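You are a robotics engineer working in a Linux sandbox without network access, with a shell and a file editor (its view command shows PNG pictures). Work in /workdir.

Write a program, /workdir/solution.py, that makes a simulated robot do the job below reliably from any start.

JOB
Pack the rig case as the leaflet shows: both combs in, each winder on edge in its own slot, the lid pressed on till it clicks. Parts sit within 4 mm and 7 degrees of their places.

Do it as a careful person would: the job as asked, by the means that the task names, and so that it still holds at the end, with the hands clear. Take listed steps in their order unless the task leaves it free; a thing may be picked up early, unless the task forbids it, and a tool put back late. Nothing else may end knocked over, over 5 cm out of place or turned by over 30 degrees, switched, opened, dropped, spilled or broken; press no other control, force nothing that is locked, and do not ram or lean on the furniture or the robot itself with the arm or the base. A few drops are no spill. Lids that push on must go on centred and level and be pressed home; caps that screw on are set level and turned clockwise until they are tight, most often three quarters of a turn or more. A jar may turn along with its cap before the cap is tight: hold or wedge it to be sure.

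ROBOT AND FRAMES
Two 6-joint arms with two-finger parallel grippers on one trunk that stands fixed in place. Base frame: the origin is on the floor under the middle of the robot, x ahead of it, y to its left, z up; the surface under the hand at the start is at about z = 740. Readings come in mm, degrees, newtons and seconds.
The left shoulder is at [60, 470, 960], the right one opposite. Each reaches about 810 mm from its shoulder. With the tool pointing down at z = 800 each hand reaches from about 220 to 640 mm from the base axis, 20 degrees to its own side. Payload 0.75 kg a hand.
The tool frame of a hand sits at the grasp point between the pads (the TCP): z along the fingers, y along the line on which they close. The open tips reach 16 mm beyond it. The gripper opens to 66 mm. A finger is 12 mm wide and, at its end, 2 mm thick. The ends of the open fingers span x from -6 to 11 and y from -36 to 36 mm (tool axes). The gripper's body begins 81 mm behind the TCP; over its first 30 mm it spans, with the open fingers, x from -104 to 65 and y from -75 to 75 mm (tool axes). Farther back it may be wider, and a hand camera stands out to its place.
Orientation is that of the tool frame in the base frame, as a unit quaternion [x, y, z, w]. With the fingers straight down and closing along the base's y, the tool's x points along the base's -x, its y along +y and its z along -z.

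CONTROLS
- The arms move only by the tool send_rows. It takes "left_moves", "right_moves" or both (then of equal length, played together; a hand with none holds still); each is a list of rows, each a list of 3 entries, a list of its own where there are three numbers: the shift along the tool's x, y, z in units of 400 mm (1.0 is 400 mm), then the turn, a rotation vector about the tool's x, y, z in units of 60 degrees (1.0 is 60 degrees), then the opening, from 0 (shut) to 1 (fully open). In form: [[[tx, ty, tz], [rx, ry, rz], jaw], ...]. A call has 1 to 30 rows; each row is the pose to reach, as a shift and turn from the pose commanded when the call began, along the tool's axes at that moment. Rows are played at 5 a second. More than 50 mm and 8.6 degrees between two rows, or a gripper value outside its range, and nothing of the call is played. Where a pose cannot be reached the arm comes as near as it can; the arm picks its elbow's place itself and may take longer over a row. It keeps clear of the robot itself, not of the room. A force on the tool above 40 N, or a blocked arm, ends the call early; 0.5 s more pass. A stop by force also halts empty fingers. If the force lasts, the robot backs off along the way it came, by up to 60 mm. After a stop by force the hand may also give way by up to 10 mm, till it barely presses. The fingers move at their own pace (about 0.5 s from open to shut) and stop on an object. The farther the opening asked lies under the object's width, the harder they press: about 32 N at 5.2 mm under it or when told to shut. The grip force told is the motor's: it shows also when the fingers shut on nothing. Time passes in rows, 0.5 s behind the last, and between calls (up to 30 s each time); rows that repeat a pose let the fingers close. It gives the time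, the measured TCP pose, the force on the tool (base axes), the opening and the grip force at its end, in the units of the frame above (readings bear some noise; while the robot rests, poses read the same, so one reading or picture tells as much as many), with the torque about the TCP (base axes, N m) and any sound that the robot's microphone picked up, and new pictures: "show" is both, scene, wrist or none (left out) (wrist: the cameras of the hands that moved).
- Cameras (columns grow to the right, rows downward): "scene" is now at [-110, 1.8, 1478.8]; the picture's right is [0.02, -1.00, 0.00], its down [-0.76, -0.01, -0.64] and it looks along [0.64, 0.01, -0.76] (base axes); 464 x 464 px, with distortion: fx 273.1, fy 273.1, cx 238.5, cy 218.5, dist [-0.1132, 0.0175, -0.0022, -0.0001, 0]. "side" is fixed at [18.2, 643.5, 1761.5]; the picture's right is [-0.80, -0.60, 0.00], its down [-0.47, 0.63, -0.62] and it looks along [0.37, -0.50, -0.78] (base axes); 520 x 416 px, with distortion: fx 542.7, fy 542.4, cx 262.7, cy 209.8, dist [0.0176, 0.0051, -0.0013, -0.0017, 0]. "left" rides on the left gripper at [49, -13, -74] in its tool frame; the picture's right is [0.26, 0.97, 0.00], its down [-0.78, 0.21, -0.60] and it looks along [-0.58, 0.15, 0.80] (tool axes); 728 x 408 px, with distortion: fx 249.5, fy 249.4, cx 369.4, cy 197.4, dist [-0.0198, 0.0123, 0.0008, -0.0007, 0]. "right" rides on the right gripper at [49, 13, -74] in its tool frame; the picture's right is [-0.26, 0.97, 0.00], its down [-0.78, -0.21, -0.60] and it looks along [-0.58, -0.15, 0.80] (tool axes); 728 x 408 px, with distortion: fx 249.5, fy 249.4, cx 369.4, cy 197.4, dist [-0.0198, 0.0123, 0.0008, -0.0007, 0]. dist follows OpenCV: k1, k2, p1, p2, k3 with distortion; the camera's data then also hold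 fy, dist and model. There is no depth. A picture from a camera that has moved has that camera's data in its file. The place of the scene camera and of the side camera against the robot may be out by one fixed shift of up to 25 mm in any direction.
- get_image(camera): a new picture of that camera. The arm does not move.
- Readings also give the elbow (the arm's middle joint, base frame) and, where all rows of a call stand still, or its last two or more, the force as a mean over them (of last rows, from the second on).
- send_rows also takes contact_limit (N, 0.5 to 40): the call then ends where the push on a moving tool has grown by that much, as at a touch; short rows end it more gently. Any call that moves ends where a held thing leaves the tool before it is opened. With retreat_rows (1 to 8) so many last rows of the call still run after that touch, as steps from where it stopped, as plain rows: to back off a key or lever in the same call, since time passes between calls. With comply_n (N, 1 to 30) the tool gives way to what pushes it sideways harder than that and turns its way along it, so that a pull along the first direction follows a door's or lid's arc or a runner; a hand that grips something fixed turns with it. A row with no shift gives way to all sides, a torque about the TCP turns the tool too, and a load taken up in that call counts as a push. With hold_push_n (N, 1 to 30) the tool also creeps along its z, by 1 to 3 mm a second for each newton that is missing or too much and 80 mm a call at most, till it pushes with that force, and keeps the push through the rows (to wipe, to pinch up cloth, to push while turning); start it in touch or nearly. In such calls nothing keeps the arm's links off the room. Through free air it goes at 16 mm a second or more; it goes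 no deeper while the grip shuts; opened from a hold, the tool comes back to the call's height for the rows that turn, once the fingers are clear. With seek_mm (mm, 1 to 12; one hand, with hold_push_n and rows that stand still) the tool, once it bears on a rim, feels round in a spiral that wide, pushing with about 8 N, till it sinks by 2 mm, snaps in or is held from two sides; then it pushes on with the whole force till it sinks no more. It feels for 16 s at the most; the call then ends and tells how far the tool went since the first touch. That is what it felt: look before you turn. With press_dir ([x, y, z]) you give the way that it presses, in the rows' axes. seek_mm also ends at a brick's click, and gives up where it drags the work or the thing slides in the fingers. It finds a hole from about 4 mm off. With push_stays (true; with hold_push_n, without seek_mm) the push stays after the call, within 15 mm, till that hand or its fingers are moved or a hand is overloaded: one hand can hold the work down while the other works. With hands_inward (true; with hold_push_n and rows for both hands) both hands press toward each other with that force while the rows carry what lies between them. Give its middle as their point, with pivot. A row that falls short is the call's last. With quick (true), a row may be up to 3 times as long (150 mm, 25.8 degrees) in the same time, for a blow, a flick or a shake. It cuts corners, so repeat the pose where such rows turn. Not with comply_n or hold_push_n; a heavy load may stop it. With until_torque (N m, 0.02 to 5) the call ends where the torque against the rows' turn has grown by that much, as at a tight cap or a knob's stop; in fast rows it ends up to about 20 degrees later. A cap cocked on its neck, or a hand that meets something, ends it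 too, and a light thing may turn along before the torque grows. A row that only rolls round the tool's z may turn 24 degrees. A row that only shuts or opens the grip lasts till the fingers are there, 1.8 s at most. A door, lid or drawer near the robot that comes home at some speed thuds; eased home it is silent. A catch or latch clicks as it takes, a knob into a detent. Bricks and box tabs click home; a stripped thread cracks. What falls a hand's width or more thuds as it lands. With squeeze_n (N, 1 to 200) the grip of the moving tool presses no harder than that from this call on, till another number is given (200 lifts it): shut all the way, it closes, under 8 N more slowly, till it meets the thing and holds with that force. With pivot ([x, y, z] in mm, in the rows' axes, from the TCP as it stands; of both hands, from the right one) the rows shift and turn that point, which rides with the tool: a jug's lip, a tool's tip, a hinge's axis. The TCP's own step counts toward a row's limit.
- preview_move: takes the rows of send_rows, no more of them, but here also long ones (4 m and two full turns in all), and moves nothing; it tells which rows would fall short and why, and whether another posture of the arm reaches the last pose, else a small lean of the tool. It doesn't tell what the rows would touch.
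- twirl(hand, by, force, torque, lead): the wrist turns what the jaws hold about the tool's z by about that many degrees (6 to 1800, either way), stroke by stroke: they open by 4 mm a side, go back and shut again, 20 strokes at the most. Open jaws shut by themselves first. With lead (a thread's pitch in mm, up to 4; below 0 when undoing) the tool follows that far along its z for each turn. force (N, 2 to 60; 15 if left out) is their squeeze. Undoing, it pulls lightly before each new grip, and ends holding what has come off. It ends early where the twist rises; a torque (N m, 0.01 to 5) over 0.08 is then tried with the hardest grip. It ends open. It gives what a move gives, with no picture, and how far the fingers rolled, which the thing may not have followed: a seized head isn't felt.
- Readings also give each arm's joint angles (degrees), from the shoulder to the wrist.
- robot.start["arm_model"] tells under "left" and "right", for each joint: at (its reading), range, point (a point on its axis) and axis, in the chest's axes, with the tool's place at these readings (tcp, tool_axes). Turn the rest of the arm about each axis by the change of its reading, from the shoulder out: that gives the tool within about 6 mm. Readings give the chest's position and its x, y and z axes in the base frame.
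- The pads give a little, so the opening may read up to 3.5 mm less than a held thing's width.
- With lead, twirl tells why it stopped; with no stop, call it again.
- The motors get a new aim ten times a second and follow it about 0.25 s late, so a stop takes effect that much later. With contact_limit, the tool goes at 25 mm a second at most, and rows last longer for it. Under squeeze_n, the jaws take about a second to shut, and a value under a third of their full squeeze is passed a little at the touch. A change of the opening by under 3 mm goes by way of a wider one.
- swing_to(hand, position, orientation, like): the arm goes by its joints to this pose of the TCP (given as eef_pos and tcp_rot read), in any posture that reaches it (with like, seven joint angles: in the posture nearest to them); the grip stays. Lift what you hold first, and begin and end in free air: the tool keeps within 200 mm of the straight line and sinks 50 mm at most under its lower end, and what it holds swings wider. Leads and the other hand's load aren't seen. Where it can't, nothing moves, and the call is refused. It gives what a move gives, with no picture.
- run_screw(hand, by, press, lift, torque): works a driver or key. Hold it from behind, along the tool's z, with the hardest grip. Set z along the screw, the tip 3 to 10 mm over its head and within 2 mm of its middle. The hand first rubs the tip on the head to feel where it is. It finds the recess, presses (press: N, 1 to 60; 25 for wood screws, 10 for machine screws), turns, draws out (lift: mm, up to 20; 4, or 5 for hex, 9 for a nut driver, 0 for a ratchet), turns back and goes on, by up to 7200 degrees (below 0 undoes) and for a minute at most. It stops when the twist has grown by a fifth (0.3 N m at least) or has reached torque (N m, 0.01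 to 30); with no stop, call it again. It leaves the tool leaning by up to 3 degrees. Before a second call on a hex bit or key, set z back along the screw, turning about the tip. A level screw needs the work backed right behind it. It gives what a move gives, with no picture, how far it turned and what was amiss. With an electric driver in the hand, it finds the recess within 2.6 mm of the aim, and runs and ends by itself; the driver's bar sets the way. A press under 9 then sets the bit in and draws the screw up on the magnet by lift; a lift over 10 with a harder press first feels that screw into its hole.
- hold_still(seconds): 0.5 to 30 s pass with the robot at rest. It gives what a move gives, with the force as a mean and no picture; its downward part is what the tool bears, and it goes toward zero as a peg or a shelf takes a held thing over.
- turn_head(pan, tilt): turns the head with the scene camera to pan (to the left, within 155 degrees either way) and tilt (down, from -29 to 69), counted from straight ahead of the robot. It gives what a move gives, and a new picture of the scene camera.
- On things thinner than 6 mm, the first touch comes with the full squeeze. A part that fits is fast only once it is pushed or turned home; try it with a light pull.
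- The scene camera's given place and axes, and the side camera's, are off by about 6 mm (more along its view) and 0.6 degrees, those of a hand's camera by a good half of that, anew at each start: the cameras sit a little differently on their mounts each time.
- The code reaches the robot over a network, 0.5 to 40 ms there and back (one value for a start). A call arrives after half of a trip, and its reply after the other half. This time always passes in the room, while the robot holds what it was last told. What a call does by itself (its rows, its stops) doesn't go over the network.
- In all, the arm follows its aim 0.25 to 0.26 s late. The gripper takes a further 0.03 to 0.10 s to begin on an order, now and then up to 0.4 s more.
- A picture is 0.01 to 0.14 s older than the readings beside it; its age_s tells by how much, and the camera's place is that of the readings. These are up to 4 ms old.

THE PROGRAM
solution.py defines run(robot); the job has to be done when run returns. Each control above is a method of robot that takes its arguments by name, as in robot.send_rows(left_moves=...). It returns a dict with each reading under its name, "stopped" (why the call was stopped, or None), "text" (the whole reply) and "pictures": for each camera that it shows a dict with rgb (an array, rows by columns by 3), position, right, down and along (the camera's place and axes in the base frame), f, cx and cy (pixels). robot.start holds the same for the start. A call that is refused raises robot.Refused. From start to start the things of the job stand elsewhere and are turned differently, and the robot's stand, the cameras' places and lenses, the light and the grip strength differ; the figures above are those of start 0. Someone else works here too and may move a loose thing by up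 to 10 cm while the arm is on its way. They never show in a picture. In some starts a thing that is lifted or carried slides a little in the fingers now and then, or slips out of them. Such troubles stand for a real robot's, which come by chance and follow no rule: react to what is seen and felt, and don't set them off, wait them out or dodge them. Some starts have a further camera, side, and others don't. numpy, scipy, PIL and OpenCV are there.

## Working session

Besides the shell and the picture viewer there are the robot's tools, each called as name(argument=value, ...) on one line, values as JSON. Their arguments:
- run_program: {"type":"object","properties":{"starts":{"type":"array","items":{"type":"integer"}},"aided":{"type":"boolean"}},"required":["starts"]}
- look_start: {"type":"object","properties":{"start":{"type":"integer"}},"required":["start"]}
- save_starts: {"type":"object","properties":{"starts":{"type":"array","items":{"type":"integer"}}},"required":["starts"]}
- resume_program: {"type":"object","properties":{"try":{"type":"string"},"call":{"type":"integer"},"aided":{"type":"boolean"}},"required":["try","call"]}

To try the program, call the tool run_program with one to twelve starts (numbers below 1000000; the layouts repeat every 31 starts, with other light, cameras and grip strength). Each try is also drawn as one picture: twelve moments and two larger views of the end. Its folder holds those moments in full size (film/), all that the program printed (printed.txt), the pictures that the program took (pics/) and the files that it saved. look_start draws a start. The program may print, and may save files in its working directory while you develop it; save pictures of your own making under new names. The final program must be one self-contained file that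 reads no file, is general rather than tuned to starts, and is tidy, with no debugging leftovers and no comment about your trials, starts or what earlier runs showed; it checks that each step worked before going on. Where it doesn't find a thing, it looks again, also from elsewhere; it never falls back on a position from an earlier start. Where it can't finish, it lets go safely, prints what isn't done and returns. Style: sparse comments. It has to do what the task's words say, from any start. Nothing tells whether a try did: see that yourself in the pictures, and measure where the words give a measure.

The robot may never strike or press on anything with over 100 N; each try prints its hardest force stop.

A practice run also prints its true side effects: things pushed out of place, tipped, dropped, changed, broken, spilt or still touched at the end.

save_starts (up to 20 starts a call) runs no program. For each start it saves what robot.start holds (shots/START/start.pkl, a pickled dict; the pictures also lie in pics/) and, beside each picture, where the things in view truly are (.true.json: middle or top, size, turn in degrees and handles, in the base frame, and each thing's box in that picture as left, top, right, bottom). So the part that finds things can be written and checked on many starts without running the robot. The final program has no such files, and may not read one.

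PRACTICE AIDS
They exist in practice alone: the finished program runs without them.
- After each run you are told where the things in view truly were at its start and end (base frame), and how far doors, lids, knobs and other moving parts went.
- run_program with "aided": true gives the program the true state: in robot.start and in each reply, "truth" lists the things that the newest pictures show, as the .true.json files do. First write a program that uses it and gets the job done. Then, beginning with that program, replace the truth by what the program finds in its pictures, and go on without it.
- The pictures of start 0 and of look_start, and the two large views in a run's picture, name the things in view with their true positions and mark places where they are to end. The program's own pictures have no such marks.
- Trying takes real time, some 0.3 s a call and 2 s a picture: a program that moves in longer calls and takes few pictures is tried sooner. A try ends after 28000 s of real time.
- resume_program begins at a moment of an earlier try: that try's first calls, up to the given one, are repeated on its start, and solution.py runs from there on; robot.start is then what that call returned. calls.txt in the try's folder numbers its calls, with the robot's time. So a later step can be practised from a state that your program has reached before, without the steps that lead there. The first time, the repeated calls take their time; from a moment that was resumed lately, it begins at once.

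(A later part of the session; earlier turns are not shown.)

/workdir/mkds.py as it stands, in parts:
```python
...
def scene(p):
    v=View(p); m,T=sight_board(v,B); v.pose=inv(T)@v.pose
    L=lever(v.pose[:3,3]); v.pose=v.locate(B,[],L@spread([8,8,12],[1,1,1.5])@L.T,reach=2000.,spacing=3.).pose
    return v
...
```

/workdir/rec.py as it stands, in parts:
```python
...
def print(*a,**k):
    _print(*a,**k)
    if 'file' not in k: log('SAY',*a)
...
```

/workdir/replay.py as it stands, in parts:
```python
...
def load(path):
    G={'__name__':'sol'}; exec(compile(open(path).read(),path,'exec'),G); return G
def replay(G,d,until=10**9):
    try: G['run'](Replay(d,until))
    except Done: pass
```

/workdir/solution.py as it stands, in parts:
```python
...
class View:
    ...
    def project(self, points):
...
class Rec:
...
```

View /workdir/v/a.png

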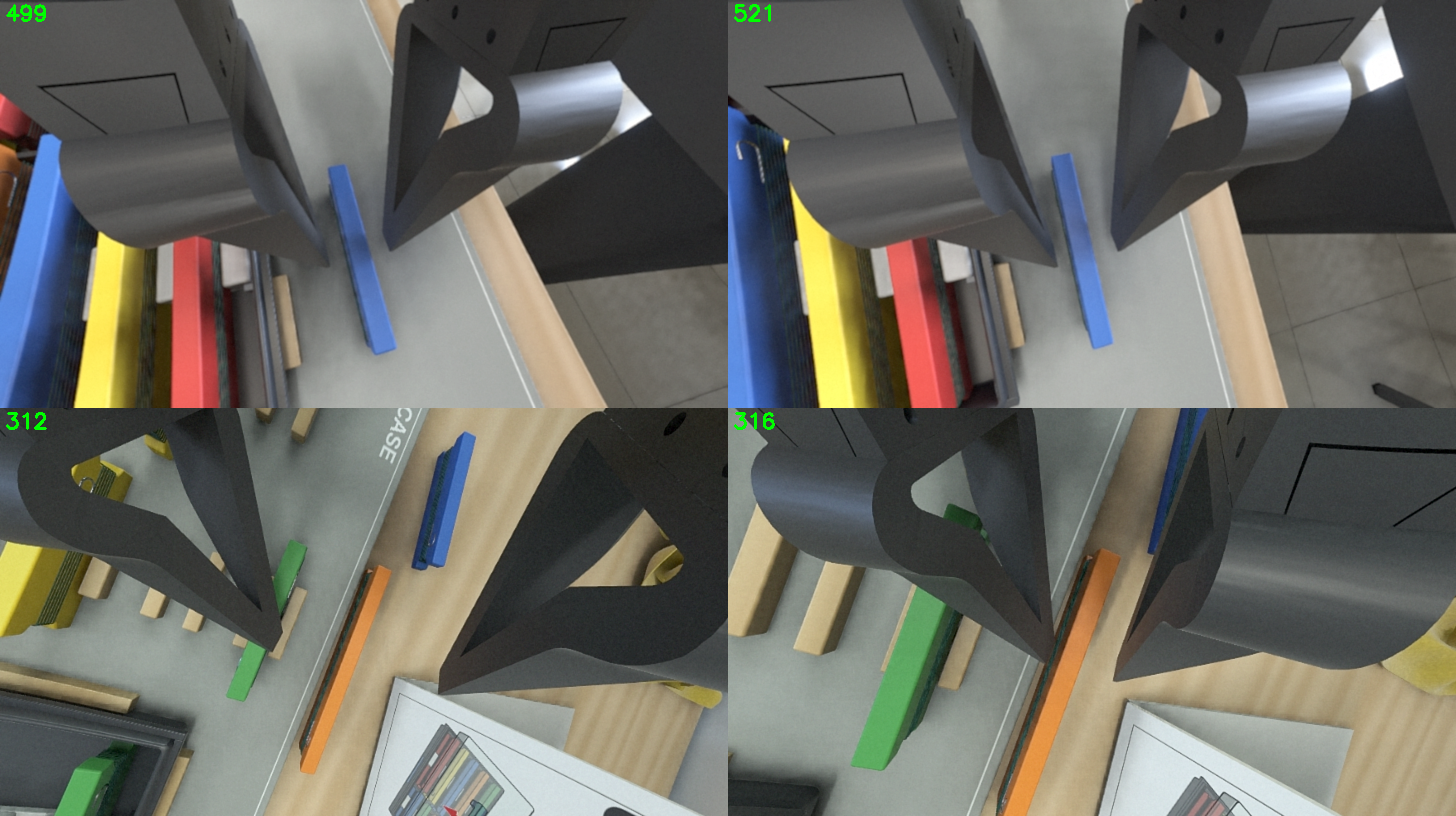

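```bash
cd /workdir && export OMP_NUM_THREADS=1 && grep -n "long blue" runs/025_start6214/log.txt | cut -c1-150 | head -50; ls runs/025_start6214; python3 -c "
import cv2,glob
f=sorted(glob.glob('runs/025_start6214/pics/*scene.png'));print(f)
im=cv2.imread(f[2]);cv2.imwrite('v/a.png',cv2.resize(im[110:330,80:400],None,fx=4,fy=4,interpolation=cv2.INTER_CUBIC))"
```

```text
20:[26 44s]  identify long blue winder 0.83
138:[153 256s]  missing long blue winder 638 263
140:[157 264s]  identify long blue winder 0.00
142:[159 267s]  identify long blue winder 0.30
144:[161 271s]  identify long blue winder 0.30
146:[164 279s]  identify long blue winder 0.30
148:[166 282s]  identify long blue winder 0.30
150:[168 286s]  identify long blue winder 0.30
152:[170 290s]  identify long blue winder 0.30
154:[172 293s]  identify long blue winder 0.30
156:[174 296s]  identify long blue winder 0.30
158:[177 304s]  identify long blue winder 0.30
210:[230 378s]  identify long blue winder 0.26
212:[232 382s]  identify long blue winder 0.53
214:[235 388s]  identify long blue winder 0.53
216:[237 392s]  identify long blue winder 0.53
218:[239 395s]  identify long blue winder 0.53
220:[241 400s]  identify long blue winder 0.53
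222:[243 403s]  identify long blue winder 0.53
224:[245 406s]  identify long blue winder 0.53
226:[248 414s]  identify long blue winder 0.00
227:[248 414s] SAY long blue winder: not found
229:[253 424s]  identify long blue winder 0.00
231:[255 426s]  identify long blue winder 0.32
233:[258 433s]  identify long blue winder 0.32
235:[260 436s]  identify long blue winder 0.32
237:[262 440s]  identify long blue winder 0.32
239:[264 444s]  identify long blue winder 0.32
241:[266 448s]  identify long blue winder 0.32
243:[268 451s]  identify long blue winder 0.32
245:[271 458s]  identify long blue winder 0.32
256:[281 482s] SAY long blue winder: not found
258:[286 493s]  identify long blue winder 0.00
260:[288 496s]  identify long blue winder 0.58
266:[293 506s] PLAN long blue winder at [-150.8 322.9 -0.6] left drag cost 8.27 face 1 pad [-1. 6.4 7. ] pitch 41.7 skew [0. 0. 0.] goal [-156.8 322.9
268:[297 520s] follow long blue winder False 0 0.0 moved [0.1 -0.5 0.1 -0.1 0. 0.2] 
269:[297 520s] SAY long blue winder: not where it was
271:[302 530s]  identify long blue winder 0.86
345:[369 639s] PLAN long blue winder at [-158.8 322.7 15.5] left home cost 4.55 face 0 pad [-24. 0. 8.] pitch 32.0 skew [0. 0. 0.] goal [-0. 45.9 22. 
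347:[371 644s] follow long blue winder True 119 0.97 moved [-0.2 -0.1 0.3 0.3 0.2 -0.1] 
349:[375 649s] follow long blue winder True 134 0.95 moved [-0. -0.3 -0.5 0.5 0.2 0.1] 
352:[379 654s] follow long blue winder True 101 0.86 moved [-0. -0.8 -3.9 -8. 1.2 -0.2] 
356:[382 662s] follow long blue winder True 100 0.85 moved [0.2 1.3 -4.1 9.1 -0. 0.5] 
362:[384 664s] follow long blue winder True 103 0.88 moved [0.2 1.2 -4. 8.7 -0.1 0.4] 
374:[396 677s] follow long blue winder True 120 0.98 moved [1.5 0.1 0.2 -0.3 0.9 0.2] 
591:[600 971s]  confirm long blue winder 104 0.91
calls.txt
film
film.png
log.txt
pics
printed.txt
rec.pkl
solution.py
['runs/025_start6214/pics/000_scene.png', 'runs/025_start6214/pics/003_scene.png', 'runs/025_start6214/pics/184_scene.png', 'runs/025_start6214/pics/263_scene.png', 'runs/025_start6214/pics/288_scene.png', 'runs/025_start6214/pics/323_scene.png', 'runs/025_start6214/pics/340_scene.png']
```

View /workdir/v/a.png

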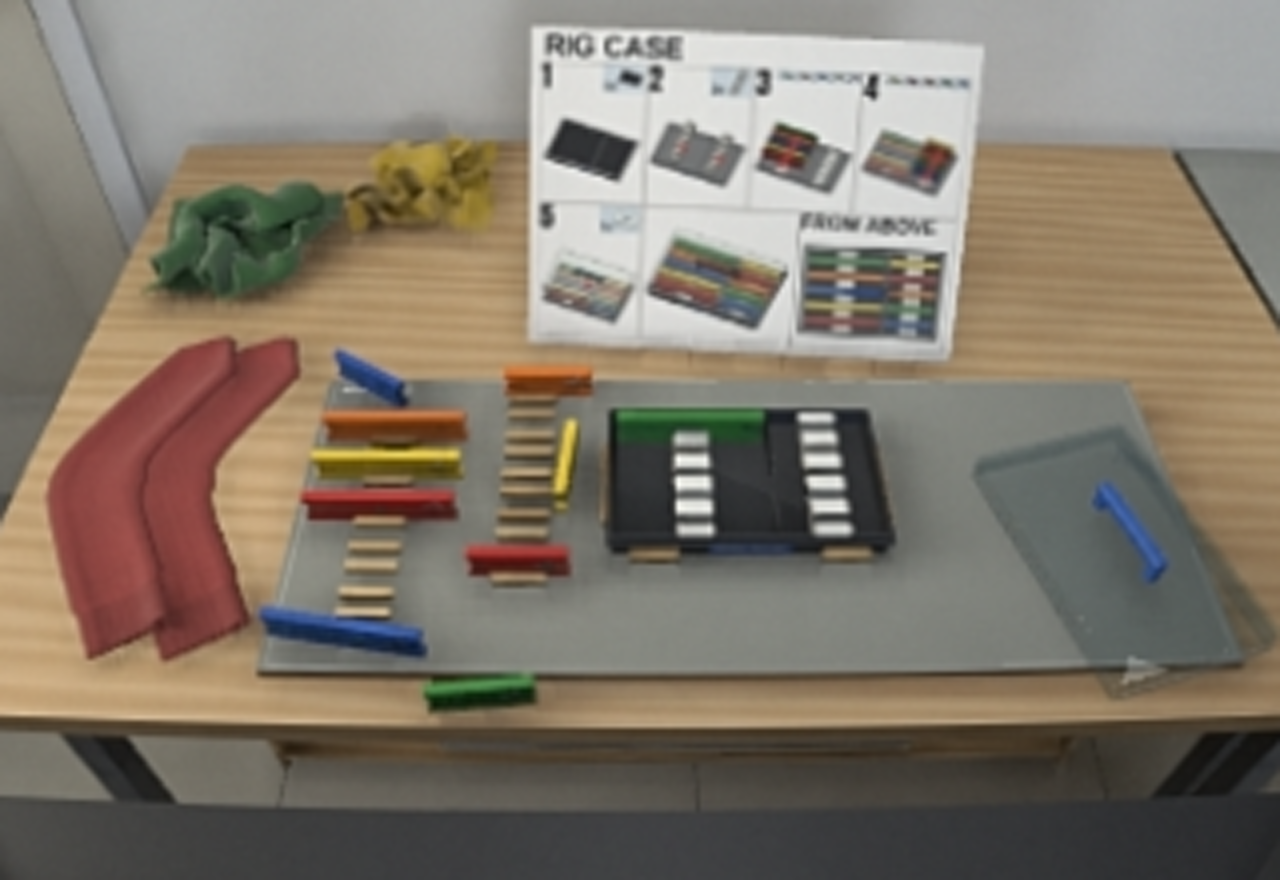

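```bash
cd /workdir && cat replay.py rp.py; cat src/b_vision.py
```

```text
import os,sys,pickle,glob
os.environ['LOGF']=os.environ.get('LOGF','/tmp/replay.log')
import cv2
class Done(BaseException): pass
def records(d):
    f=open(d+'/rec.pkl','rb'); out=[]
    while True:
        try: out.append(pickle.load(f))
        except Exception: return out
def with_rgb(d,n,r):
    r=dict(r); r['pictures']={c:{**p,'rgb':cv2.imread('%s/pics/%03d_%s.png'%(d,n,c))[...,::-1]} for c,p in r['pictures'].items()}
    return r
class Replay:
    class Refused(Exception): pass
    def __init__(s,d,until=10**9):
        s.d=d; s.L=records(d)[:until+1]; s.n=0; s.start=with_rgb(d,0,s.L[0][2]); s.nums=sorted({int(os.path.basename(f).split('_')[0]) for f in glob.glob(d+'/pics/*.png')})[1:]
    def __getattr__(s,name):
        def call(**kw):
            s.n+=1
            if s.n>=len(s.L): raise Done()
            nm,k,r=s.L[s.n]
            if nm!=name or set(k)!=set(kw): print('DIVERGED at',s.n,nm,list(k),name,list(kw)); raise Done()
            if isinstance(r,str): raise s.Refused(r)
            return with_rgb(s.d,s.nums.pop(0),r) if r['pictures'] else r
        return call
def load(path):
    G={'__name__':'sol'}; exec(compile(open(path).read(),path,'exec'),G); return G
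def replay(G,d,until=10**9):
    try: G['run'](Replay(d,until))
    except Done: pass
import sys; sys.path.insert(0,'/workdir')
from replay import *
G=load('/workdir/solution.py'); replay(G,'runs/'+sys.argv[1]); print(sys.argv[1],'replayed')


# ---------------------------------------------------------------- edge fitting

PAINTS = {
    'none': (90, 90, 90), 'table': (175, 140, 100), 'board': (118, 122, 118), 'line': (190, 192, 188),
    'block': (175, 142, 95), 'case': (48, 49, 53), 'rib': (105, 107, 112), 'comb': (205, 205, 200),
    'slot': (150, 150, 146), 'mat': (84, 85, 89), 'pane': (62, 76, 76), 'paper': (210, 210, 210),
    'red': (170, 38, 42), 'orange': (220, 112, 40), 'yellow': (205, 172, 38), 'green': (48, 128, 58),
    'blue': (34, 76, 168),
}
HUES = {'red': (8, 45, .35), 'orange': (48, 71, .52), 'yellow': (75, 108, .4),
        'green': (115, 190, .25), 'blue': (205, 260, .25)}
PAINT = {name: i for i, name in enumerate(PAINTS)}
OPPONENT = np.array([[1 / 3, 1, .5], [1 / 3, -1, .5], [1 / 3, 0, -1]], np.float32)
SIDE_SHADE = -0.45


def features(rgb):
    """Log brightness, red against green, yellow against blue."""
    return np.log(np.asarray(rgb, np.float32) + 12) @ OPPONENT


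LOOKS = features(list(PAINTS.values()))


def colour_masks(looks, slack=0):
    """Which pixels show each colour, given their features relative to grey; with slack, also under glare."""
    hue, purity = np.arctan2(looks[..., 2], looks[..., 1]) / DEG % 360, norm(looks[..., 1:])
    return {colour: (hue > a - 10 * slack) & (hue < b + 10 * slack) & (purity > least * (1 - .55 * slack))
            for colour, (a, b, least) in HUES.items()}


def box(x, y, z, paint):
    return [min(x), min(y), min(z), max(x), max(y), max(z), PAINT[paint]]


class Shape:
    """A rigid set of boxes with points strewn along their edges."""

    def __init__(self, boxes, step=1.5):
        boxes = np.array(boxes, float)
        self.lo, self.hi, self.paint = boxes[:, :3], boxes[:, 3:6], boxes[:, 6].astype(int)
        self.extent, self.panes = np.array([self.lo.min(0), self.hi.max(0)]), self.paint == PAINT['pane']
        rows = []
        for i, size in enumerate(self.hi - self.lo):
            if self.paint[i] == PAINT['table']:
                continue
            for axis, a, b in itertools.product(range(3), (0, 1), (0, 1)):
                pitch = step if size[axis] < 300 else 2 * step
                n = int(round(size[axis] / pitch))
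                part = np.tile(np.r_[np.roll([0., a, b], axis), axis, i, pitch, len(rows)], (n, 1))
                part[:, axis] = (np.arange(n) + .5) / max(n, 1)
                rows.append(part)
        rows = np.vstack(rows)
        fraction, owner = rows[:, :3], rows[:, 4].astype(int)
        self.points = self.lo[owner] + fraction * (self.hi - self.lo)[owner]
        self.along = np.eye(3)[rows[:, 3].astype(int)]
        self.faces = (2 * fraction - 1) * (1 - self.along)
        self.step, self.edge = rows[:, 5], rows[:, 6].astype(int)


def slabs(origin, rays, lo, hi):
    step = 1 / np.where(abs(rays) < 1e-7, 1e-7, rays).astype(np.float32).T[:, :, None]
    a = (lo - origin).astype(np.float32).T[:, None] * step
    b = (hi - origin).astype(np.float32).T[:, None] * step
    enter = np.minimum(a, b)
    near, far = enter.max(0), np.maximum(a, b).min(0)
    return np.where((near <= far) & (far > 0), near, np.inf), enter


def cast(origin, rays, bodies):
    """What each ray meets first among (shape, pose) pairs: distance, paint, body, how far the face looks up."""
    depth, upward = np.full(len(rays), np.inf), np.ones(len(rays))
    paint, owner = np.zeros(len(rays), int), np.full(len(rays), -1)
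    for k, (shape, T) in enumerate(bodies):
        o, d = apply(inv(T), origin), rays @ T[:3, :3]
        i = np.flatnonzero(slabs(o, d, shape.extent[:1], shape.extent[1:])[0][:, 0] < depth)
        if not len(i):
            continue
        near, enter = slabs(o, d[i], shape.lo, shape.hi)
        near[:, shape.panes] = np.inf
        rows, first = np.arange(len(i)), near.argmin(1)
        closer = near[rows, first] < depth[i]
        i, rows, first = i[closer], rows[closer], first[closer]
        depth[i], paint[i], owner[i] = near[rows, first], shape.paint[first], k
        axis = enter[:, rows, first].argmax(0)
        upward[i] = -np.sign(d[i, axis]) * T[2, axis]
    return depth, paint, owner, upward


def panes_crossed(origin, rays, depth, bodies):
    """How many see-through faces tint each ray; the walls of a shell show from its inside only."""
    count = np.zeros(len(rays))
    for shape, T in bodies:
        if shape.panes.any():
            d, lo, hi = rays @ T[:3, :3], shape.lo[shape.panes], shape.hi[shape.panes]
            outward = d[:, :2] @ (lo + hi).T[:2] >= 0
            count += (outward & (slabs(apply(inv(T), origin), d, lo, hi)[0] < depth[:, None])).sum(1)
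    return count


class Edges:
    """Model points with their edge's direction and the change of colour across it; at folds it may go either way."""

    def __init__(self, points, along, change, variance=1.5, folds=False):
        self.points, self.along, self.change, self.variance, self.folds = points, along, change, variance, folds
        weight = change * [0.25, 1, 1]
        self.weight = (weight / np.maximum((weight * change).sum(1), 1e-6)[:, None]).astype(np.float32)

    def __len__(self):
        return len(self.points)

    def moved(self, T):
        return Edges(apply(T, self.points), self.along @ T[:3, :3].T, self.change, self.variance, self.folds)


class Fit:
    def __init__(self, motion, cov, matched=0, shown=0):
        self.motion, self.cov, self.matched, self.shown = motion, cov, matched, shown
        self.share = matched / max(shown, 1)
        self.evidence = matched * self.share ** 2
        self.info, self.pull = np.zeros((6, 6)), np.zeros(6)


class View:
    """One picture with its lens, its camera's pose and the pixels that are not hidden."""

    def __init__(self, picture, reach=480., spacing=4.):
        self.reach, self.spacing = reach, spacing
        self.rgb = np.asarray(picture['rgb'], np.float32)
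        self.features = features(cv2.GaussianBlur(self.rgb, (0, 0), 0.7))
        self.focal = np.array([picture['f'], picture.get('fy', picture['f'])])
        self.centre = np.array([picture['cx'], picture['cy']])
        self.dist = np.array(picture.get('dist', np.zeros(5)), float)
        u, _, vt = np.linalg.svd(np.c_[picture['right'], picture['down'], picture['along']])
        self.pose = pose(picture['position'], u @ vt)
        self.clear = np.zeros(self.rgb.shape[:2], np.uint8)
        self.clear[2:-2, 2:-2] = 1
        looks = self.features[::4, ::4].reshape(-1, 3)
        dull = looks[(norm(looks[:, 1:]) < .22) & (looks[:, 0] > 4.4) & (looks[:, 0] < 5.45)]
        self.features[..., 1:] -= np.median(np.vstack([dull, np.zeros((200, 3))]), 0)[1:].astype(np.float32)

    def project(self, points):
        c = apply(inv(self.pose), points)
        x, y = np.moveaxis(c[..., :2] / np.maximum(c[..., 2:], 1.), -1, 0)
        k1, k2, p1, p2, k3 = self.dist
        r = np.minimum(x * x + y * y, 4)
        gain = 1 + r * (k1 + r * (k2 + r * k3))
        a, b = np.clip(x, -2, 2), np.clip(y, -2, 2)
        bent = [x * gain + 2 * p1 * a * b + p2 * (r + 2 * a * a), y * gain + p1 * (r + 2 * b * b) + 2 * p2 * a * b]
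        return np.stack(bent, -1) * self.focal + self.centre

    def rays(self, pixels):
        flat = (np.asarray(pixels, float).reshape(-1, 1, 2) - self.centre) / self.focal
        xy = cv2.undistortPoints(flat, np.eye(3), self.dist)[:, 0]
        return unit(np.c_[xy, np.ones(len(xy))]) @ self.pose[:3, :3].T

    def shows(self, pixels):
        h, w = self.clear.shape
        return self.clear[np.clip(pixels[..., 1] + .5, 0, h - 1).astype(int),
                          np.clip(pixels[..., 0] + .5, 0, w - 1).astype(int)] > 0

    def sees(self, points):
        return self.shows(self.project(points)) & ((points - self.pose[:3, 3]) @ self.pose[:3, 2] > 10)

    def hide(self, corners, margin=2):
        """Masks the convex body with these corners."""
        depth = (corners - self.pose[:3, 3]) @ self.pose[:3, 2] - 4
        cuts = [corners[i] + (corners[j] - corners[i]) * depth[i] / (depth[i] - depth[j])
                for i in np.flatnonzero(depth > 0) for j in np.flatnonzero(depth <= 0)]
        if depth.max() > 0:
            hull = cv2.convexHull(np.round(self.project(np.vstack([corners[depth > 0]] + cuts))).astype(np.int32))
            cv2.fillConvexPoly(self.clear, hull, 0)
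            cv2.polylines(self.clear, [hull], True, 0, 2 * margin + 1)

    def across(self, points, along):
        """Pixels, unit normals in the picture and pixels per mm along the edge."""
        pixels = self.project(points)
        tangent = self.project(points + along * .5) - pixels
        return pixels, unit(tangent)[:, ::-1] * [1, -1], 2 * norm(tangent)

    def edges(self, bodies, others, spacing):
        """The edges of the (shape, pose) pairs that should show among the others."""
        eye, found = self.pose[:3, 3], []
        for shape, T in bodies:
            toward, points = apply(inv(T), eye) - shape.points, apply(T, shape.points)
            i = ((shape.faces * toward).max(1) > 0) & (norm(toward) < self.reach) & self.sees(points)
            points, along = points[i], shape.along[i] @ T[:3, :3].T
            pixels, normals, scale = self.across(points, along)
            keep = np.diff(np.cumsum(scale * shape.step[i]) // spacing, prepend=0) > 0
            edge = shape.edge[i][keep]
            found.append([a[keep] for a in (points, along, pixels, normals)] + [np.bincount(edge)[edge]])
        points, along, pixels, normals, in_line = (np.concatenate(a) for a in zip(*found))
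        if not len(points):
            return Edges(points, along, points)
        rays = self.rays(np.vstack([pixels - .6 * normals, pixels + .6 * normals]))
        depth, paint, owner, upward = (a.reshape(2, -1) for a in cast(eye, rays, [*bodies, *others]))
        look = LOOKS[paint].astype(float)
        look[..., 0] += SIDE_SHADE * (1 - np.clip(upward, 0, 1)) * (paint != PAINT['case'])
        own, other = (panes_crossed(eye, rays, depth.ravel(), group).reshape(2, -1) for group in (bodies, others))
        look += (1 - .55 ** (own + other))[..., None] * (LOOKS[PAINT['pane']] - look)
        change = look[1] - look[0]
        off = depth - norm(points - eye)
        slack = 1.5 + .015 * norm(points - eye)
        solid = ((owner < len(bodies)) & (abs(off) < slack)).any(0) & (norm(change) > .25)
        keep = (solid | (own[0] != own[1]) & (norm(change) > .09)) & (off.min(0) > -slack)
        folds = (paint[0] == paint[1]) & (paint[0] >= PAINT['red'])
        return Edges(points[keep], along[keep], change[keep], 1 + .07 * in_line[keep], folds[keep, None])

    @staticmethod
    def strip(image, pixels, normals, offsets):
        at = (pixels[:, None] + offsets[..., None] * normals[:, None]).astype(np.float32)
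        return cv2.remap(image, at, None, cv2.INTER_LINEAR, borderMode=cv2.BORDER_REPLICATE), at

    def responses(self, edges, pixels, normals, reach):
        """How much each place across each edge looks like that edge, 0 to 1."""
        strip, at = self.strip(self.features, pixels, normals, np.arange(-reach - 1.5, reach + 2)[None])
        step = strip[:, 3:] - strip[:, :-3]
        response = np.einsum('ntc,nc->nt', step, edges.weight)
        response = np.maximum(response, -.7 * response * edges.folds)
        scale = np.array([.5, 1, 1], np.float32)
        agree = response * norm(edges.change * scale)[:, None] / (norm(step * scale) + .01)
        shown = self.shows(at)
        response = np.tanh(np.maximum(response - .06, 0) * 2.2) * np.clip(agree * 2 - .5, 0, 1)
        return response, shown[:, 3:] & shown[:, :-3]

    def sharpen(self, pixels, normals, offsets):
        """The steepest place of the colour step near each offset, to a fraction of a pixel."""
        grid = np.arange(-3, 3.1, .5)
        strip = self.strip(self.rgb, pixels, normals, offsets[:, None] + grid)[0]
        slope = np.einsum('ntc,nc->nt', strip[:, 2:] - strip[:, :-2], strip[:, 9] - strip[:, 3])
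        slope = np.maximum(slope - .45 * slope[:, 2:-2].max(1, keepdims=True), 1e-6)
        return offsets + slope @ grid[1:-1] / slope.sum(1)

    def linearise(self, edges, motion, pivot):
        points = apply(motion, edges.points)
        pixels, normals, _ = self.across(points, edges.along @ motion[:3, :3].T)
        shift = ((self.project(points + .1 * np.eye(3)[:, None]) - pixels) * normals).sum(-1).T * 10
        return pixels, normals, np.c_[shift, np.cross(points - apply(motion, pivot), shift)]

    def search(self, edges, pivot, cov):
        """The twist about the pivot that lays the most edges on their like; an annealed random search."""
        pixels, normals, J = self.linearise(edges, np.eye(4), pivot)
        root = np.linalg.cholesky(cov)
        _, sizes, axes = np.linalg.svd(J @ root / np.sqrt(len(J)), full_matrices=False)
        root = root @ axes.T
        A = (J @ root).T.astype(np.float32)
        reach = int(np.clip(3 * np.percentile(norm(A.T), 90), 6, 110))
        response, shown = self.responses(edges, pixels, normals, reach)
        response = np.where(shown, response, 0).astype(np.float32)
        base = np.arange(len(J)) * (2 * reach + 1)
        random = np.random.default_rng(0)
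        z = np.vstack([np.zeros(6), random.normal(size=(2000, 6)) * random.uniform(.4, 1.5, (2000, 1))])
        width = np.clip(.3 * sizes[1], 1.5, 9)
        while True:
            size = 2 * int(round(width * .75)) + 1
            soft = ndimage.uniform_filter1d(ndimage.maximum_filter1d(response, size), size)
            soft = np.where(shown, soft, np.maximum(soft, .25))
            soft[:, [0, -1]] = .1
            at = np.clip(z.astype(np.float32) @ A + (reach + .5), 0, 2 * reach).astype(np.int32)
            score = soft.ravel()[at + base].mean(1) - (z * z).sum(1) * max(.003, .5 / len(J))
            best = z[np.argsort(-score)[:30]]
            if width <= 1.5:
                return root @ best[0]
            jitter = random.normal(size=(750, 6)) * np.minimum(.5, .45 * width / np.maximum(sizes, 1e-6))
            z = np.vstack([best, np.repeat(best, 25, 0) + jitter])
            width *= .7

    def match(self, edges, pixels, normals, width):
        reach = int(2 * width + 1)
        response, shown = self.responses(edges, pixels, normals, reach)
        grid = np.arange(-reach, reach + 1)
        peaks = response * shown * (response >= ndimage.maximum_filter1d(response, 3))
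        peaks[:, [0, -1]] = 0
        k = (peaks * np.exp(-.5 * (grid / (1.3 * width)) ** 2)).argmax(1)
        strength = peaks[np.arange(len(k)), k]
        return self.sharpen(pixels, normals, grid[k]), np.where(strength > .15, strength, 0), shown[:, reach]

    def fit(self, edges_at, pivot, cov, wide=True):
        """The rigid motion of a model, with prior `cov` about `pivot`, that matches the picture.

        edges_at(motion) gives the model's visible edges after such a motion."""
        twist, prior = np.zeros(6), np.linalg.inv(cov)

        def motion():
            return nudged(pose(pivot), twist) @ pose(-pivot)

        if wide:
            edges = edges_at(motion())
            if len(edges) >= 8:
                twist = self.search(edges, pivot, cov)
        for widths in ((5, 3), (2, 1.4, 1.2)) if wide else ((2.5, 1.6, 1.2),):
            edges, start = edges_at(motion()), motion()
            if len(edges) < 8:
                return Fit(np.eye(4), cov)
            for width in widths:
                pixels, normals, J = self.linearise(edges, motion() @ inv(start), apply(start, pivot))
                offset, strength, shown = self.match(edges, pixels, normals, width)
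                step = np.zeros(6)
                for _ in range(4):
                    weight = strength / (1 + ((offset - J @ step) / (.7 * width)) ** 2) ** 2 / edges.variance
                    info = J.T @ (J * weight[:, None])
                    step = np.linalg.solve(info + prior, J.T @ (weight * offset) - prior @ twist)
                twist = np.r_[twist[:3] + step[:3], rotvec(rot(step[3:]) @ rot(twist[3:]))]
        good = (strength > 0) & (abs(offset - J @ step) < 1.3)
        result = Fit(motion(), np.linalg.inv(info + prior), good.sum(), (shown | good).sum())
        result.info, result.pull = info, (info + prior) @ twist
        return result

    def locate(self, bodies, others, cov, wide=True):
        """Corrects the camera's pose against bodies that stand still."""
        guess = self.pose

        def edges_at(motion):
            self.pose = inv(motion) @ guess
            edges = self.edges(bodies, others, 1.75 * self.spacing)
            self.pose = guess
            return edges.moved(motion)

        result = self.fit(edges_at, guess[:3, 3], cov, wide)
        result.pose = inv(result.motion) @ guess
        return result

    def track(self, body, others, cov, wide=True):
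        """Corrects a body's pose."""
        shape, T = body
        result = self.fit(lambda motion: self.edges([(shape, motion @ T)], others, self.spacing), T[:3, 3], cov, wide)
        result.pose = result.motion @ T
        return result

    def slide(self, thing, T, others):
        """How far along its length a coloured bar lies from T, and the length in mm that still does not agree."""
        lo, hi, eye = thing.patch[0], thing.patch[-1], self.pose[:3, 3]
        origin, marks = apply(inv(T), eye), np.arange(-hi[0] - 30, hi[0] + 30)
        points = apply(T, np.outer(marks, EX) + np.clip(origin, lo + 3.5, hi - 3.5) * [0, 1, 1])
        rays, pixels = unit(points - eye), self.project(points)
        depth, paint, _, _ = cast(eye, rays, others)
        behind = depth - norm(points - eye)
        telling = self.sees(points) & (behind > 0) & (paint != PAINT[thing.colour])
        uncluttered = (paint > PAINT['table']) | (behind < 45)
        looks = cv2.remap(self.features, pixels[None].astype(np.float32), None, cv2.INTER_LINEAR)[0]
        offsets = np.outer(np.arange(-30, 30.1, .5), EX)
        covered = np.isfinite(slabs(origin, rays @ T[:3, :3], lo + offsets, hi + offsets)[0])
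        surely, maybe = (masks[thing.colour][:, None] for masks in (colour_masks(.65 * looks), colour_masks(looks, 1)))
        wrong = np.where(covered, ~maybe, surely & uncluttered[:, None])[telling].sum(0)
        best = np.argmin(wrong + .3 * norm(offsets))
        return offsets[best], wrong[best]

    def belies(self, comb, T):
        """Whether a comb at T shows a plain face where its slots should be, or slots on its back."""
        facing, marks = unit(apply(inv(T), self.pose[:3, 3]))[2], np.arange(-2.5 * SLOT_PITCH, 2.5 * SLOT_PITCH)
        points = apply(T, np.outer(marks, EX) + np.sign(facing) * comb.half[2] * EZ)
        seen = self.sees(points)
        if abs(facing) < .6 or seen.mean() < .5:
            return False
        light = cv2.remap(self.features, self.project(points[None, seen]).astype(np.float32), None, cv2.INTER_LINEAR)
        bands = (light - light.mean(1))[0, :, 0] * np.exp(2j * np.pi * marks[seen] / SLOT_PITCH)
        return (abs(bands.mean()) > .055) != (facing > 0)
```

```bash
cd /workdir && export OMP_NUM_THREADS=1 && cat > tsearch.py <<'E'
import sys,pickle
from replay import *
import numpy as np
d='runs/025_start6214'
G=load(d+'/solution.py'); Rec=G['Rec']
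og,op=G['guesses'],G['prove']
def ps(T): return '%s hd %.0f z %.2f y %.2f'%(T[:3,3].round(0),G['heading'](T[:3,0]),T[2,2],T[2,1])
def guesses(charts,thing,terrain):
    r=og(charts,thing,terrain)
    if Rec.n>100 and len(charts)<=3:
        print(Rec.n,'guesses',[[ps(T) for T in p] for p in r])
        if len(charts)==3:
            ims=[]
            for c in charts:
                pix=c.view.project(c.GRID).astype(np.float32)
                rgb=cv2.remap(c.view.rgb,pix,None,cv2.INTER_LINEAR)[...,::-1].astype(np.uint8)
                ims.append(np.vstack([rgb[30:150,350:],np.dstack([c.cells['blue']*120]*3)[30:150,350:]]))
            cv2.imwrite('v/s%d.png'%Rec.n,cv2.resize(np.hstack(ims),None,fx=2,fy=2))
    return r
def prove(cell,charts,thing,T):
    r=op(cell,charts,thing,T)
    if Rec.n>100 and len(charts)<=3: print('   prove',ps(T),'->',round(r[0],2),r[1],ps(r[2]))
    return r
G['guesses'],G['prove']=guesses,prove
replay(G,d,303)
E
python3 tsearch.py; ls v/s*.png; python3 -c "
import cv2,numpy as np
cv2.imwrite('v/a.png',np.vstack([cv2.imread('v/s%d.png'%n) for n in (159,232)]))"
```

```text
155 guesses [['[-149.  326.    1.] hd 76 z -0.46 y 0.88', '[-158.  323.   16.] hd 82 z 1.00 y -0.03'], ['[-63. -10.  -2.] hd 85 z -0.78 y 0.59', '[-84.   2.  24.] hd 109 z 0.73 y -0.59']]
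157 guesses [['[-151.  326.    3.] hd 80 z -0.13 y 0.99', '[-159.  323.   17.] hd 82 z 1.00 y 0.01'], ['[-63. -10.  -2.] hd 85 z -0.78 y 0.59', '[-84.   2.  24.] hd 109 z 0.73 y -0.59']]
159 guesses [['[-152.  324.    2.] hd 80 z -0.13 y 0.99', '[-159.  322.   16.] hd 81 z 1.00 y -0.03'], ['[-63. -10.  -2.] hd 85 z -0.78 y 0.59', '[-84.   2.  24.] hd 109 z 0.73 y -0.59']]
   prove [-152.  324.    2.] hd 80 z -0.13 y 0.99 -> 0.3 218 [-145.  323.    6.] hd 79 z -0.34 y 0.94
228 guesses [['[-151.  324.    3.] hd 76 z -0.50 y 0.85', '[-157.  323.   15.] hd 81 z 1.00 y -0.03']]
230 guesses [['[-151.  325.    3.] hd 83 z -0.13 y 0.99', '[-159.  322.   17.] hd 81 z 1.00 y 0.00']]
   prove [-151.  325.    3.] hd 83 z -0.13 y 0.99 -> 0.26 144 [-151.  325.    3.] hd 83 z -0.13 y 0.99
232 guesses [['[-150.  321.    1.] hd 82 z -0.49 y 0.87', '[-159.  320.   16.] hd 81 z 1.00 y -0.03']]
   prove [-150.  321.    1.] hd 82 z -0.49 y 0.87 -> 0.53 179 [-149.  322.    2.] hd 81 z -0.49 y 0.87
long blue winder: not found
251 guesses [['[-149.  327.    1.] hd 79 z -0.51 y 0.86', '[-158.  323.   15.] hd 81 z 1.00 y -0.03']]
253 guesses [['[-152.  325.    4.] hd 79 z -0.10 y 0.99', '[-159.  322.   17.] hd 81 z 1.00 y 0.02']]
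255 guesses [['[-152.  324.    2.] hd 81 z -0.14 y 0.99', '[-159.  321.   17.] hd 81 z 1.00 y -0.01']]
   prove [-152.  324.    2.] hd 81 z -0.14 y 0.99 -> 0.32 226 [-148.  324.    3.] hd 80 z -0.25 y 0.97
long blue winder: not found
284 guesses [['[-150.  327.    3.] hd 79 z -0.51 y 0.86', '[-158.  322.   15.] hd 81 z 1.00 y -0.04'], ['[-66.  -5.   0.] hd 92 z -0.79 y 0.61', '[-79.  -0.  18.] hd 103 z 0.75 y -0.59']]
286 guesses [['[-153.  325.    2.] hd 83 z -0.14 y 0.99', '[-159.  322.   16.] hd 81 z 1.00 y -0.01'], ['[-66.  -5.   0.] hd 92 z -0.79 y 0.61', '[-79.  -0.  18.] hd 103 z 0.75 y -0.59']]
288 guesses [['[-151.  323.    1.] hd 80 z -0.35 y 0.94', '[-159.  320.   16.] hd 82 z 1.00 y -0.03'], ['[-66.  -5.   0.] hd 92 z -0.79 y 0.61', '[-79.  -0.  18.] hd 103 z 0.75 y -0.59']]
   prove [-151.  323.    1.] hd 80 z -0.35 y 0.94 -> 0.58 208 [-151.  323.   -1.] hd 81 z -0.67 y 0.74
long blue winder: not where it was
300 guesses [['[-149.  325.    1.] hd 76 z -0.49 y 0.86', '[-158.  320.   15.] hd 82 z 1.00 y -0.02'], ['[-77.  -4.   4.] hd 87 z -0.41 y 0.91', '[-80.   6.  18.] hd 113 z 0.69 y -0.59']]
302 guesses [['[-153.  326.    2.] hd 81 z -0.13 y 0.99', '[-159.  322.   17.] hd 81 z 1.00 y 0.00'], ['[-77.  -4.   4.] hd 87 z -0.41 y 0.91', '[-80.   6.  18.] hd 113 z 0.69 y -0.59']]
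   prove [-153.  326.    2.] hd 81 z -0.13 y 0.99 -> 0.11 48 [-153.  326.    2.] hd 81 z -0.13 y 0.99
   prove [-159.  322.   17.] hd 81 z 1.00 y 0.00 -> 0.86 291 [-159.  323.   16.] hd 81 z 1.00 y -0.02
v/s159.png
v/s232.png
v/s255.png
v/s288.png
v/side0.png
v/side1.png
v/side2.png
```

View /workdir/v/a.png

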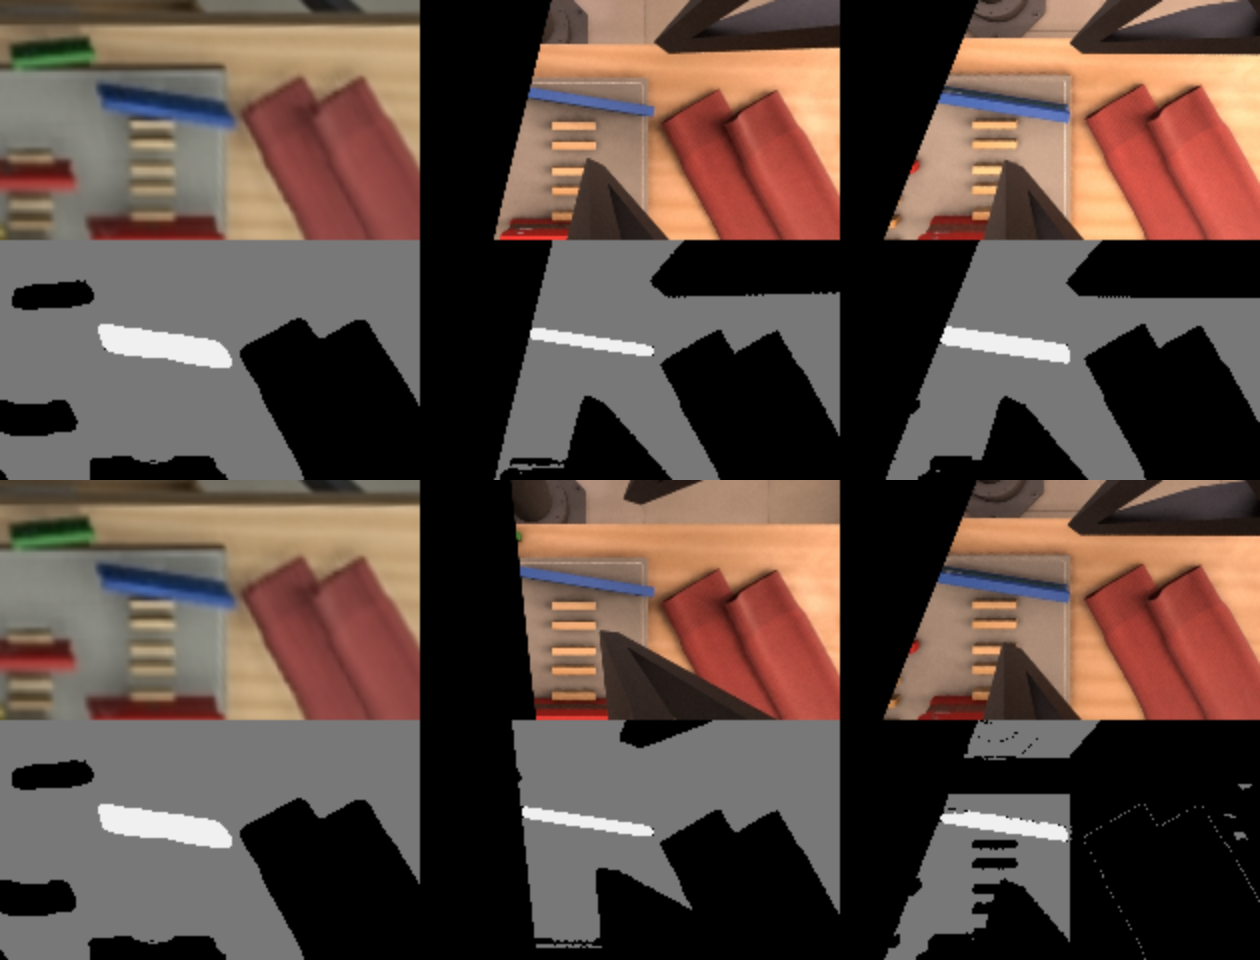

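```bash
cd /workdir && export OMP_NUM_THREADS=1 && cp -r src src_025 && cat ed.py && sed -n 1,110p src/a_geom.py && cat src/c_fingers.py
```

```text
def sub(f,*pairs):
    f='/workdir/'+(f if '.' in f else 'src/'+f+'.py'); s=open(f).read()
    for a,b in zip(pairs[::2],pairs[1::2]):
        assert s.count(a)==1,(f,s.count(a),a); s=s.replace(a,b)
    open(f,'w').write(s)
def block(f,start,end,new):
    f='/workdir/'+(f if '.' in f else 'src/'+f+'.py'); s=open(f).read()
    assert s.count(start)==1,(f,s.count(start),start); i=s.index(start); j=s.index(end,i+1) if end else len(s)
    open(f,'w').write(s[:i]+new+s[j:])
import collections
import contextlib
import itertools

import cv2
import numpy as np
from scipy import ndimage, optimize
from scipy.spatial.transform import Rotation

DEG = np.pi / 180
EX, EY, EZ = np.eye(3)
SIDES = (-1, 1)


# ---------------------------------------------------------------- geometry

def rot(vector):
    return cv2.Rodrigues(np.asarray(vector, float))[0]


def rotvec(R):
    return Rotation.from_matrix(R[:3, :3]).as_rotvec()


def pose(p=(0, 0, 0), R=None):
    T = np.eye(4)
    T[:3, 3] = p
    if R is not None:
        T[:3, :3] = R
    return T


def turn(axis, degrees):
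    return pose(R=rot(np.asarray(axis) * degrees * DEG))


def inv(T):
    return pose(-T[:3, :3].T @ T[:3, 3], T[:3, :3].T)


def apply(T, points):
    if T.ndim > 2:
        return points @ np.swapaxes(T[..., :3, :3], -1, -2) + T[..., None, :3, 3]
    return np.asarray(points) @ T[:3, :3].T + T[:3, 3]


def shifted(T, offset):
    return pose(offset) @ T


def about(point, T):
    return pose(point) @ T @ pose(-np.asarray(point))


def nudged(T, twist):
    """T shifted by twist[:3] and turned about its own origin by twist[3:], in outer axes."""
    return pose(T[:3, 3] + twist[:3], rot(twist[3:]) @ T[:3, :3])


def gap(A, B):
    """The twist that nudges A onto B."""
    return np.r_[B[:3, 3] - A[:3, 3], rotvec(B[:3, :3] @ A[:3, :3].T)]


def norm(v):
    return np.linalg.norm(v, axis=-1)


def unit(v):
    return v / np.maximum(norm(v), 1e-9)[..., None]


def apart(A, B):
    """The distance in mm and the angle in degrees between two poses."""
    twist = gap(A, B)
    return norm(twist[:3]), norm(twist[3:]) / DEG


def heading(direction):
    return np.arctan2(direction[1], direction[0]) / DEG


def cheapest(options):
    return min(options, key=lambda option: option[0])


def lattice(lo, hi, step=np.inf):
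    """Points that fill a box, no farther apart than `step`; by default just its corners."""
    counts = np.maximum(np.ceil((np.asarray(hi) - lo) / step), 1).astype(int) + 1
    return np.stack(np.meshgrid(*map(np.linspace, lo, hi, counts), indexing='ij'), -1).reshape(-1, len(lo))


def disc(radius):
    return cv2.getStructuringElement(cv2.MORPH_ELLIPSE, (2 * radius + 1,) * 2)


def lever(offset):
    """Maps a twist about one point to the same motion about a point `offset` away."""
    M = np.eye(6)
    M[:3, 3:] = np.cross(np.eye(3), offset).T
    return M


def twice(T):
    return np.kron(np.eye(2), T[:3, :3])


def spread(mm, degrees, T=np.eye(3)):
    """A twist covariance from deviations along and about the axes of T."""
    deviations = np.r_[np.broadcast_to(mm, 3), np.broadcast_to(degrees, 3) * DEG]


# ---------------------------------------------------------------- the gripper

TIP = np.array([3., 0, 15.6])
PAD = TIP - 5 * EZ
WIDE = 66.
DOWN = turn(EY, 180)
HOUSINGS = [((-38, 38), (-75, 75), (-110, -81)), ((-34, 34), (-34, 34), (-235, -110)),
            ((-110, -34), (-24, 24), (-155, -102)), ((38, 57), (-24, 24), (-90, -69)),
            ((57, 66), (-24, 24), (-92, -81))]


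def finger_edges(width):
    """The outline of both fingers as their own camera sees it, in the tool's frame."""
    points, along, change = [], [], []
    back, front = np.array([-1.75, width / 2 - .06, 15.55]), np.array([7.86, width / 2 - .06, 15.5])
    inner, outer, thick = np.array([-.356, .098, -1]), np.array([.206, .421, -1]), 2.7 * EY
    for side in SIDES:
        for a, b, n in ((back + 55 * inner, back + 3 * inner, 30),
                        (.85 * back + .15 * front, .15 * back + .85 * front, 8),
                        (front + thick + 2 * outer, front + thick + 26 * outer, 20)):
            points.append(np.linspace(a, b, n) * [1, side, 1])
            along.append(np.tile(unit(b - a) * [1, side, 1], (n, 1)))
            change.append(np.tile(side * EX, (n, 1)))
    return Edges(np.vstack(points), np.vstack(along), np.vstack(change))


def finger_hulls(width):
    """Convex pieces that cover the fingers; each row is a level z with its x and y spans."""
    blade = [(15.8, -2, 8.2, 0, 2.9), (-55, -27, 23, 6.8, 32.5)]
    knuckle = [(-22, 0, 16, 4, 18), (-42, 0, 26, 6, 26), (-55, 0, 27, 7.5, 29), (-80, -29, 22, 8.6, 34)]
    return [np.array([(x, side * (width / 2 + y), z) for z, *s in piece for x in s[:2] for y in s[2:]])
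            for piece in (blade, knuckle) for side in SIDES]


def finger_points(width):
    shares = np.array([0, .07, .14, .22, .32, .45, .6, .8, 1])[:, None, None]
    return np.vstack([(hull[:4] + shares * (hull[4:] - hull[:4])).reshape(-1, 3) for hull in finger_hulls(width)[:2]])


HOUSING_POINTS = np.vstack([lattice(*np.transpose(spans), (25, 25, 200)) for spans in HOUSINGS])
HAND_CORNERS = np.vstack([lattice(*np.transpose(spans)) for spans in HOUSINGS])


def hand_distance(points, width):
    """How far sets of points in the tool's frame keep from the hand; the housings count as 10 mm larger."""
    fingers = finger_points(width).reshape(2, -1, 4, 3)
    slices = np.concatenate([fingers[:, :-1:2], fingers[:, 2::2]], 2).reshape(-1, 8, 3)
    lo = np.vstack([slices.min(1), np.array(HOUSINGS)[..., 0] - 10])
    hi = np.vstack([slices.max(1), np.array(HOUSINGS)[..., 1] + 10])
    return np.min([norm(points - np.clip(points, a, b)) for a, b in zip(lo, hi)], (0, -1))
```

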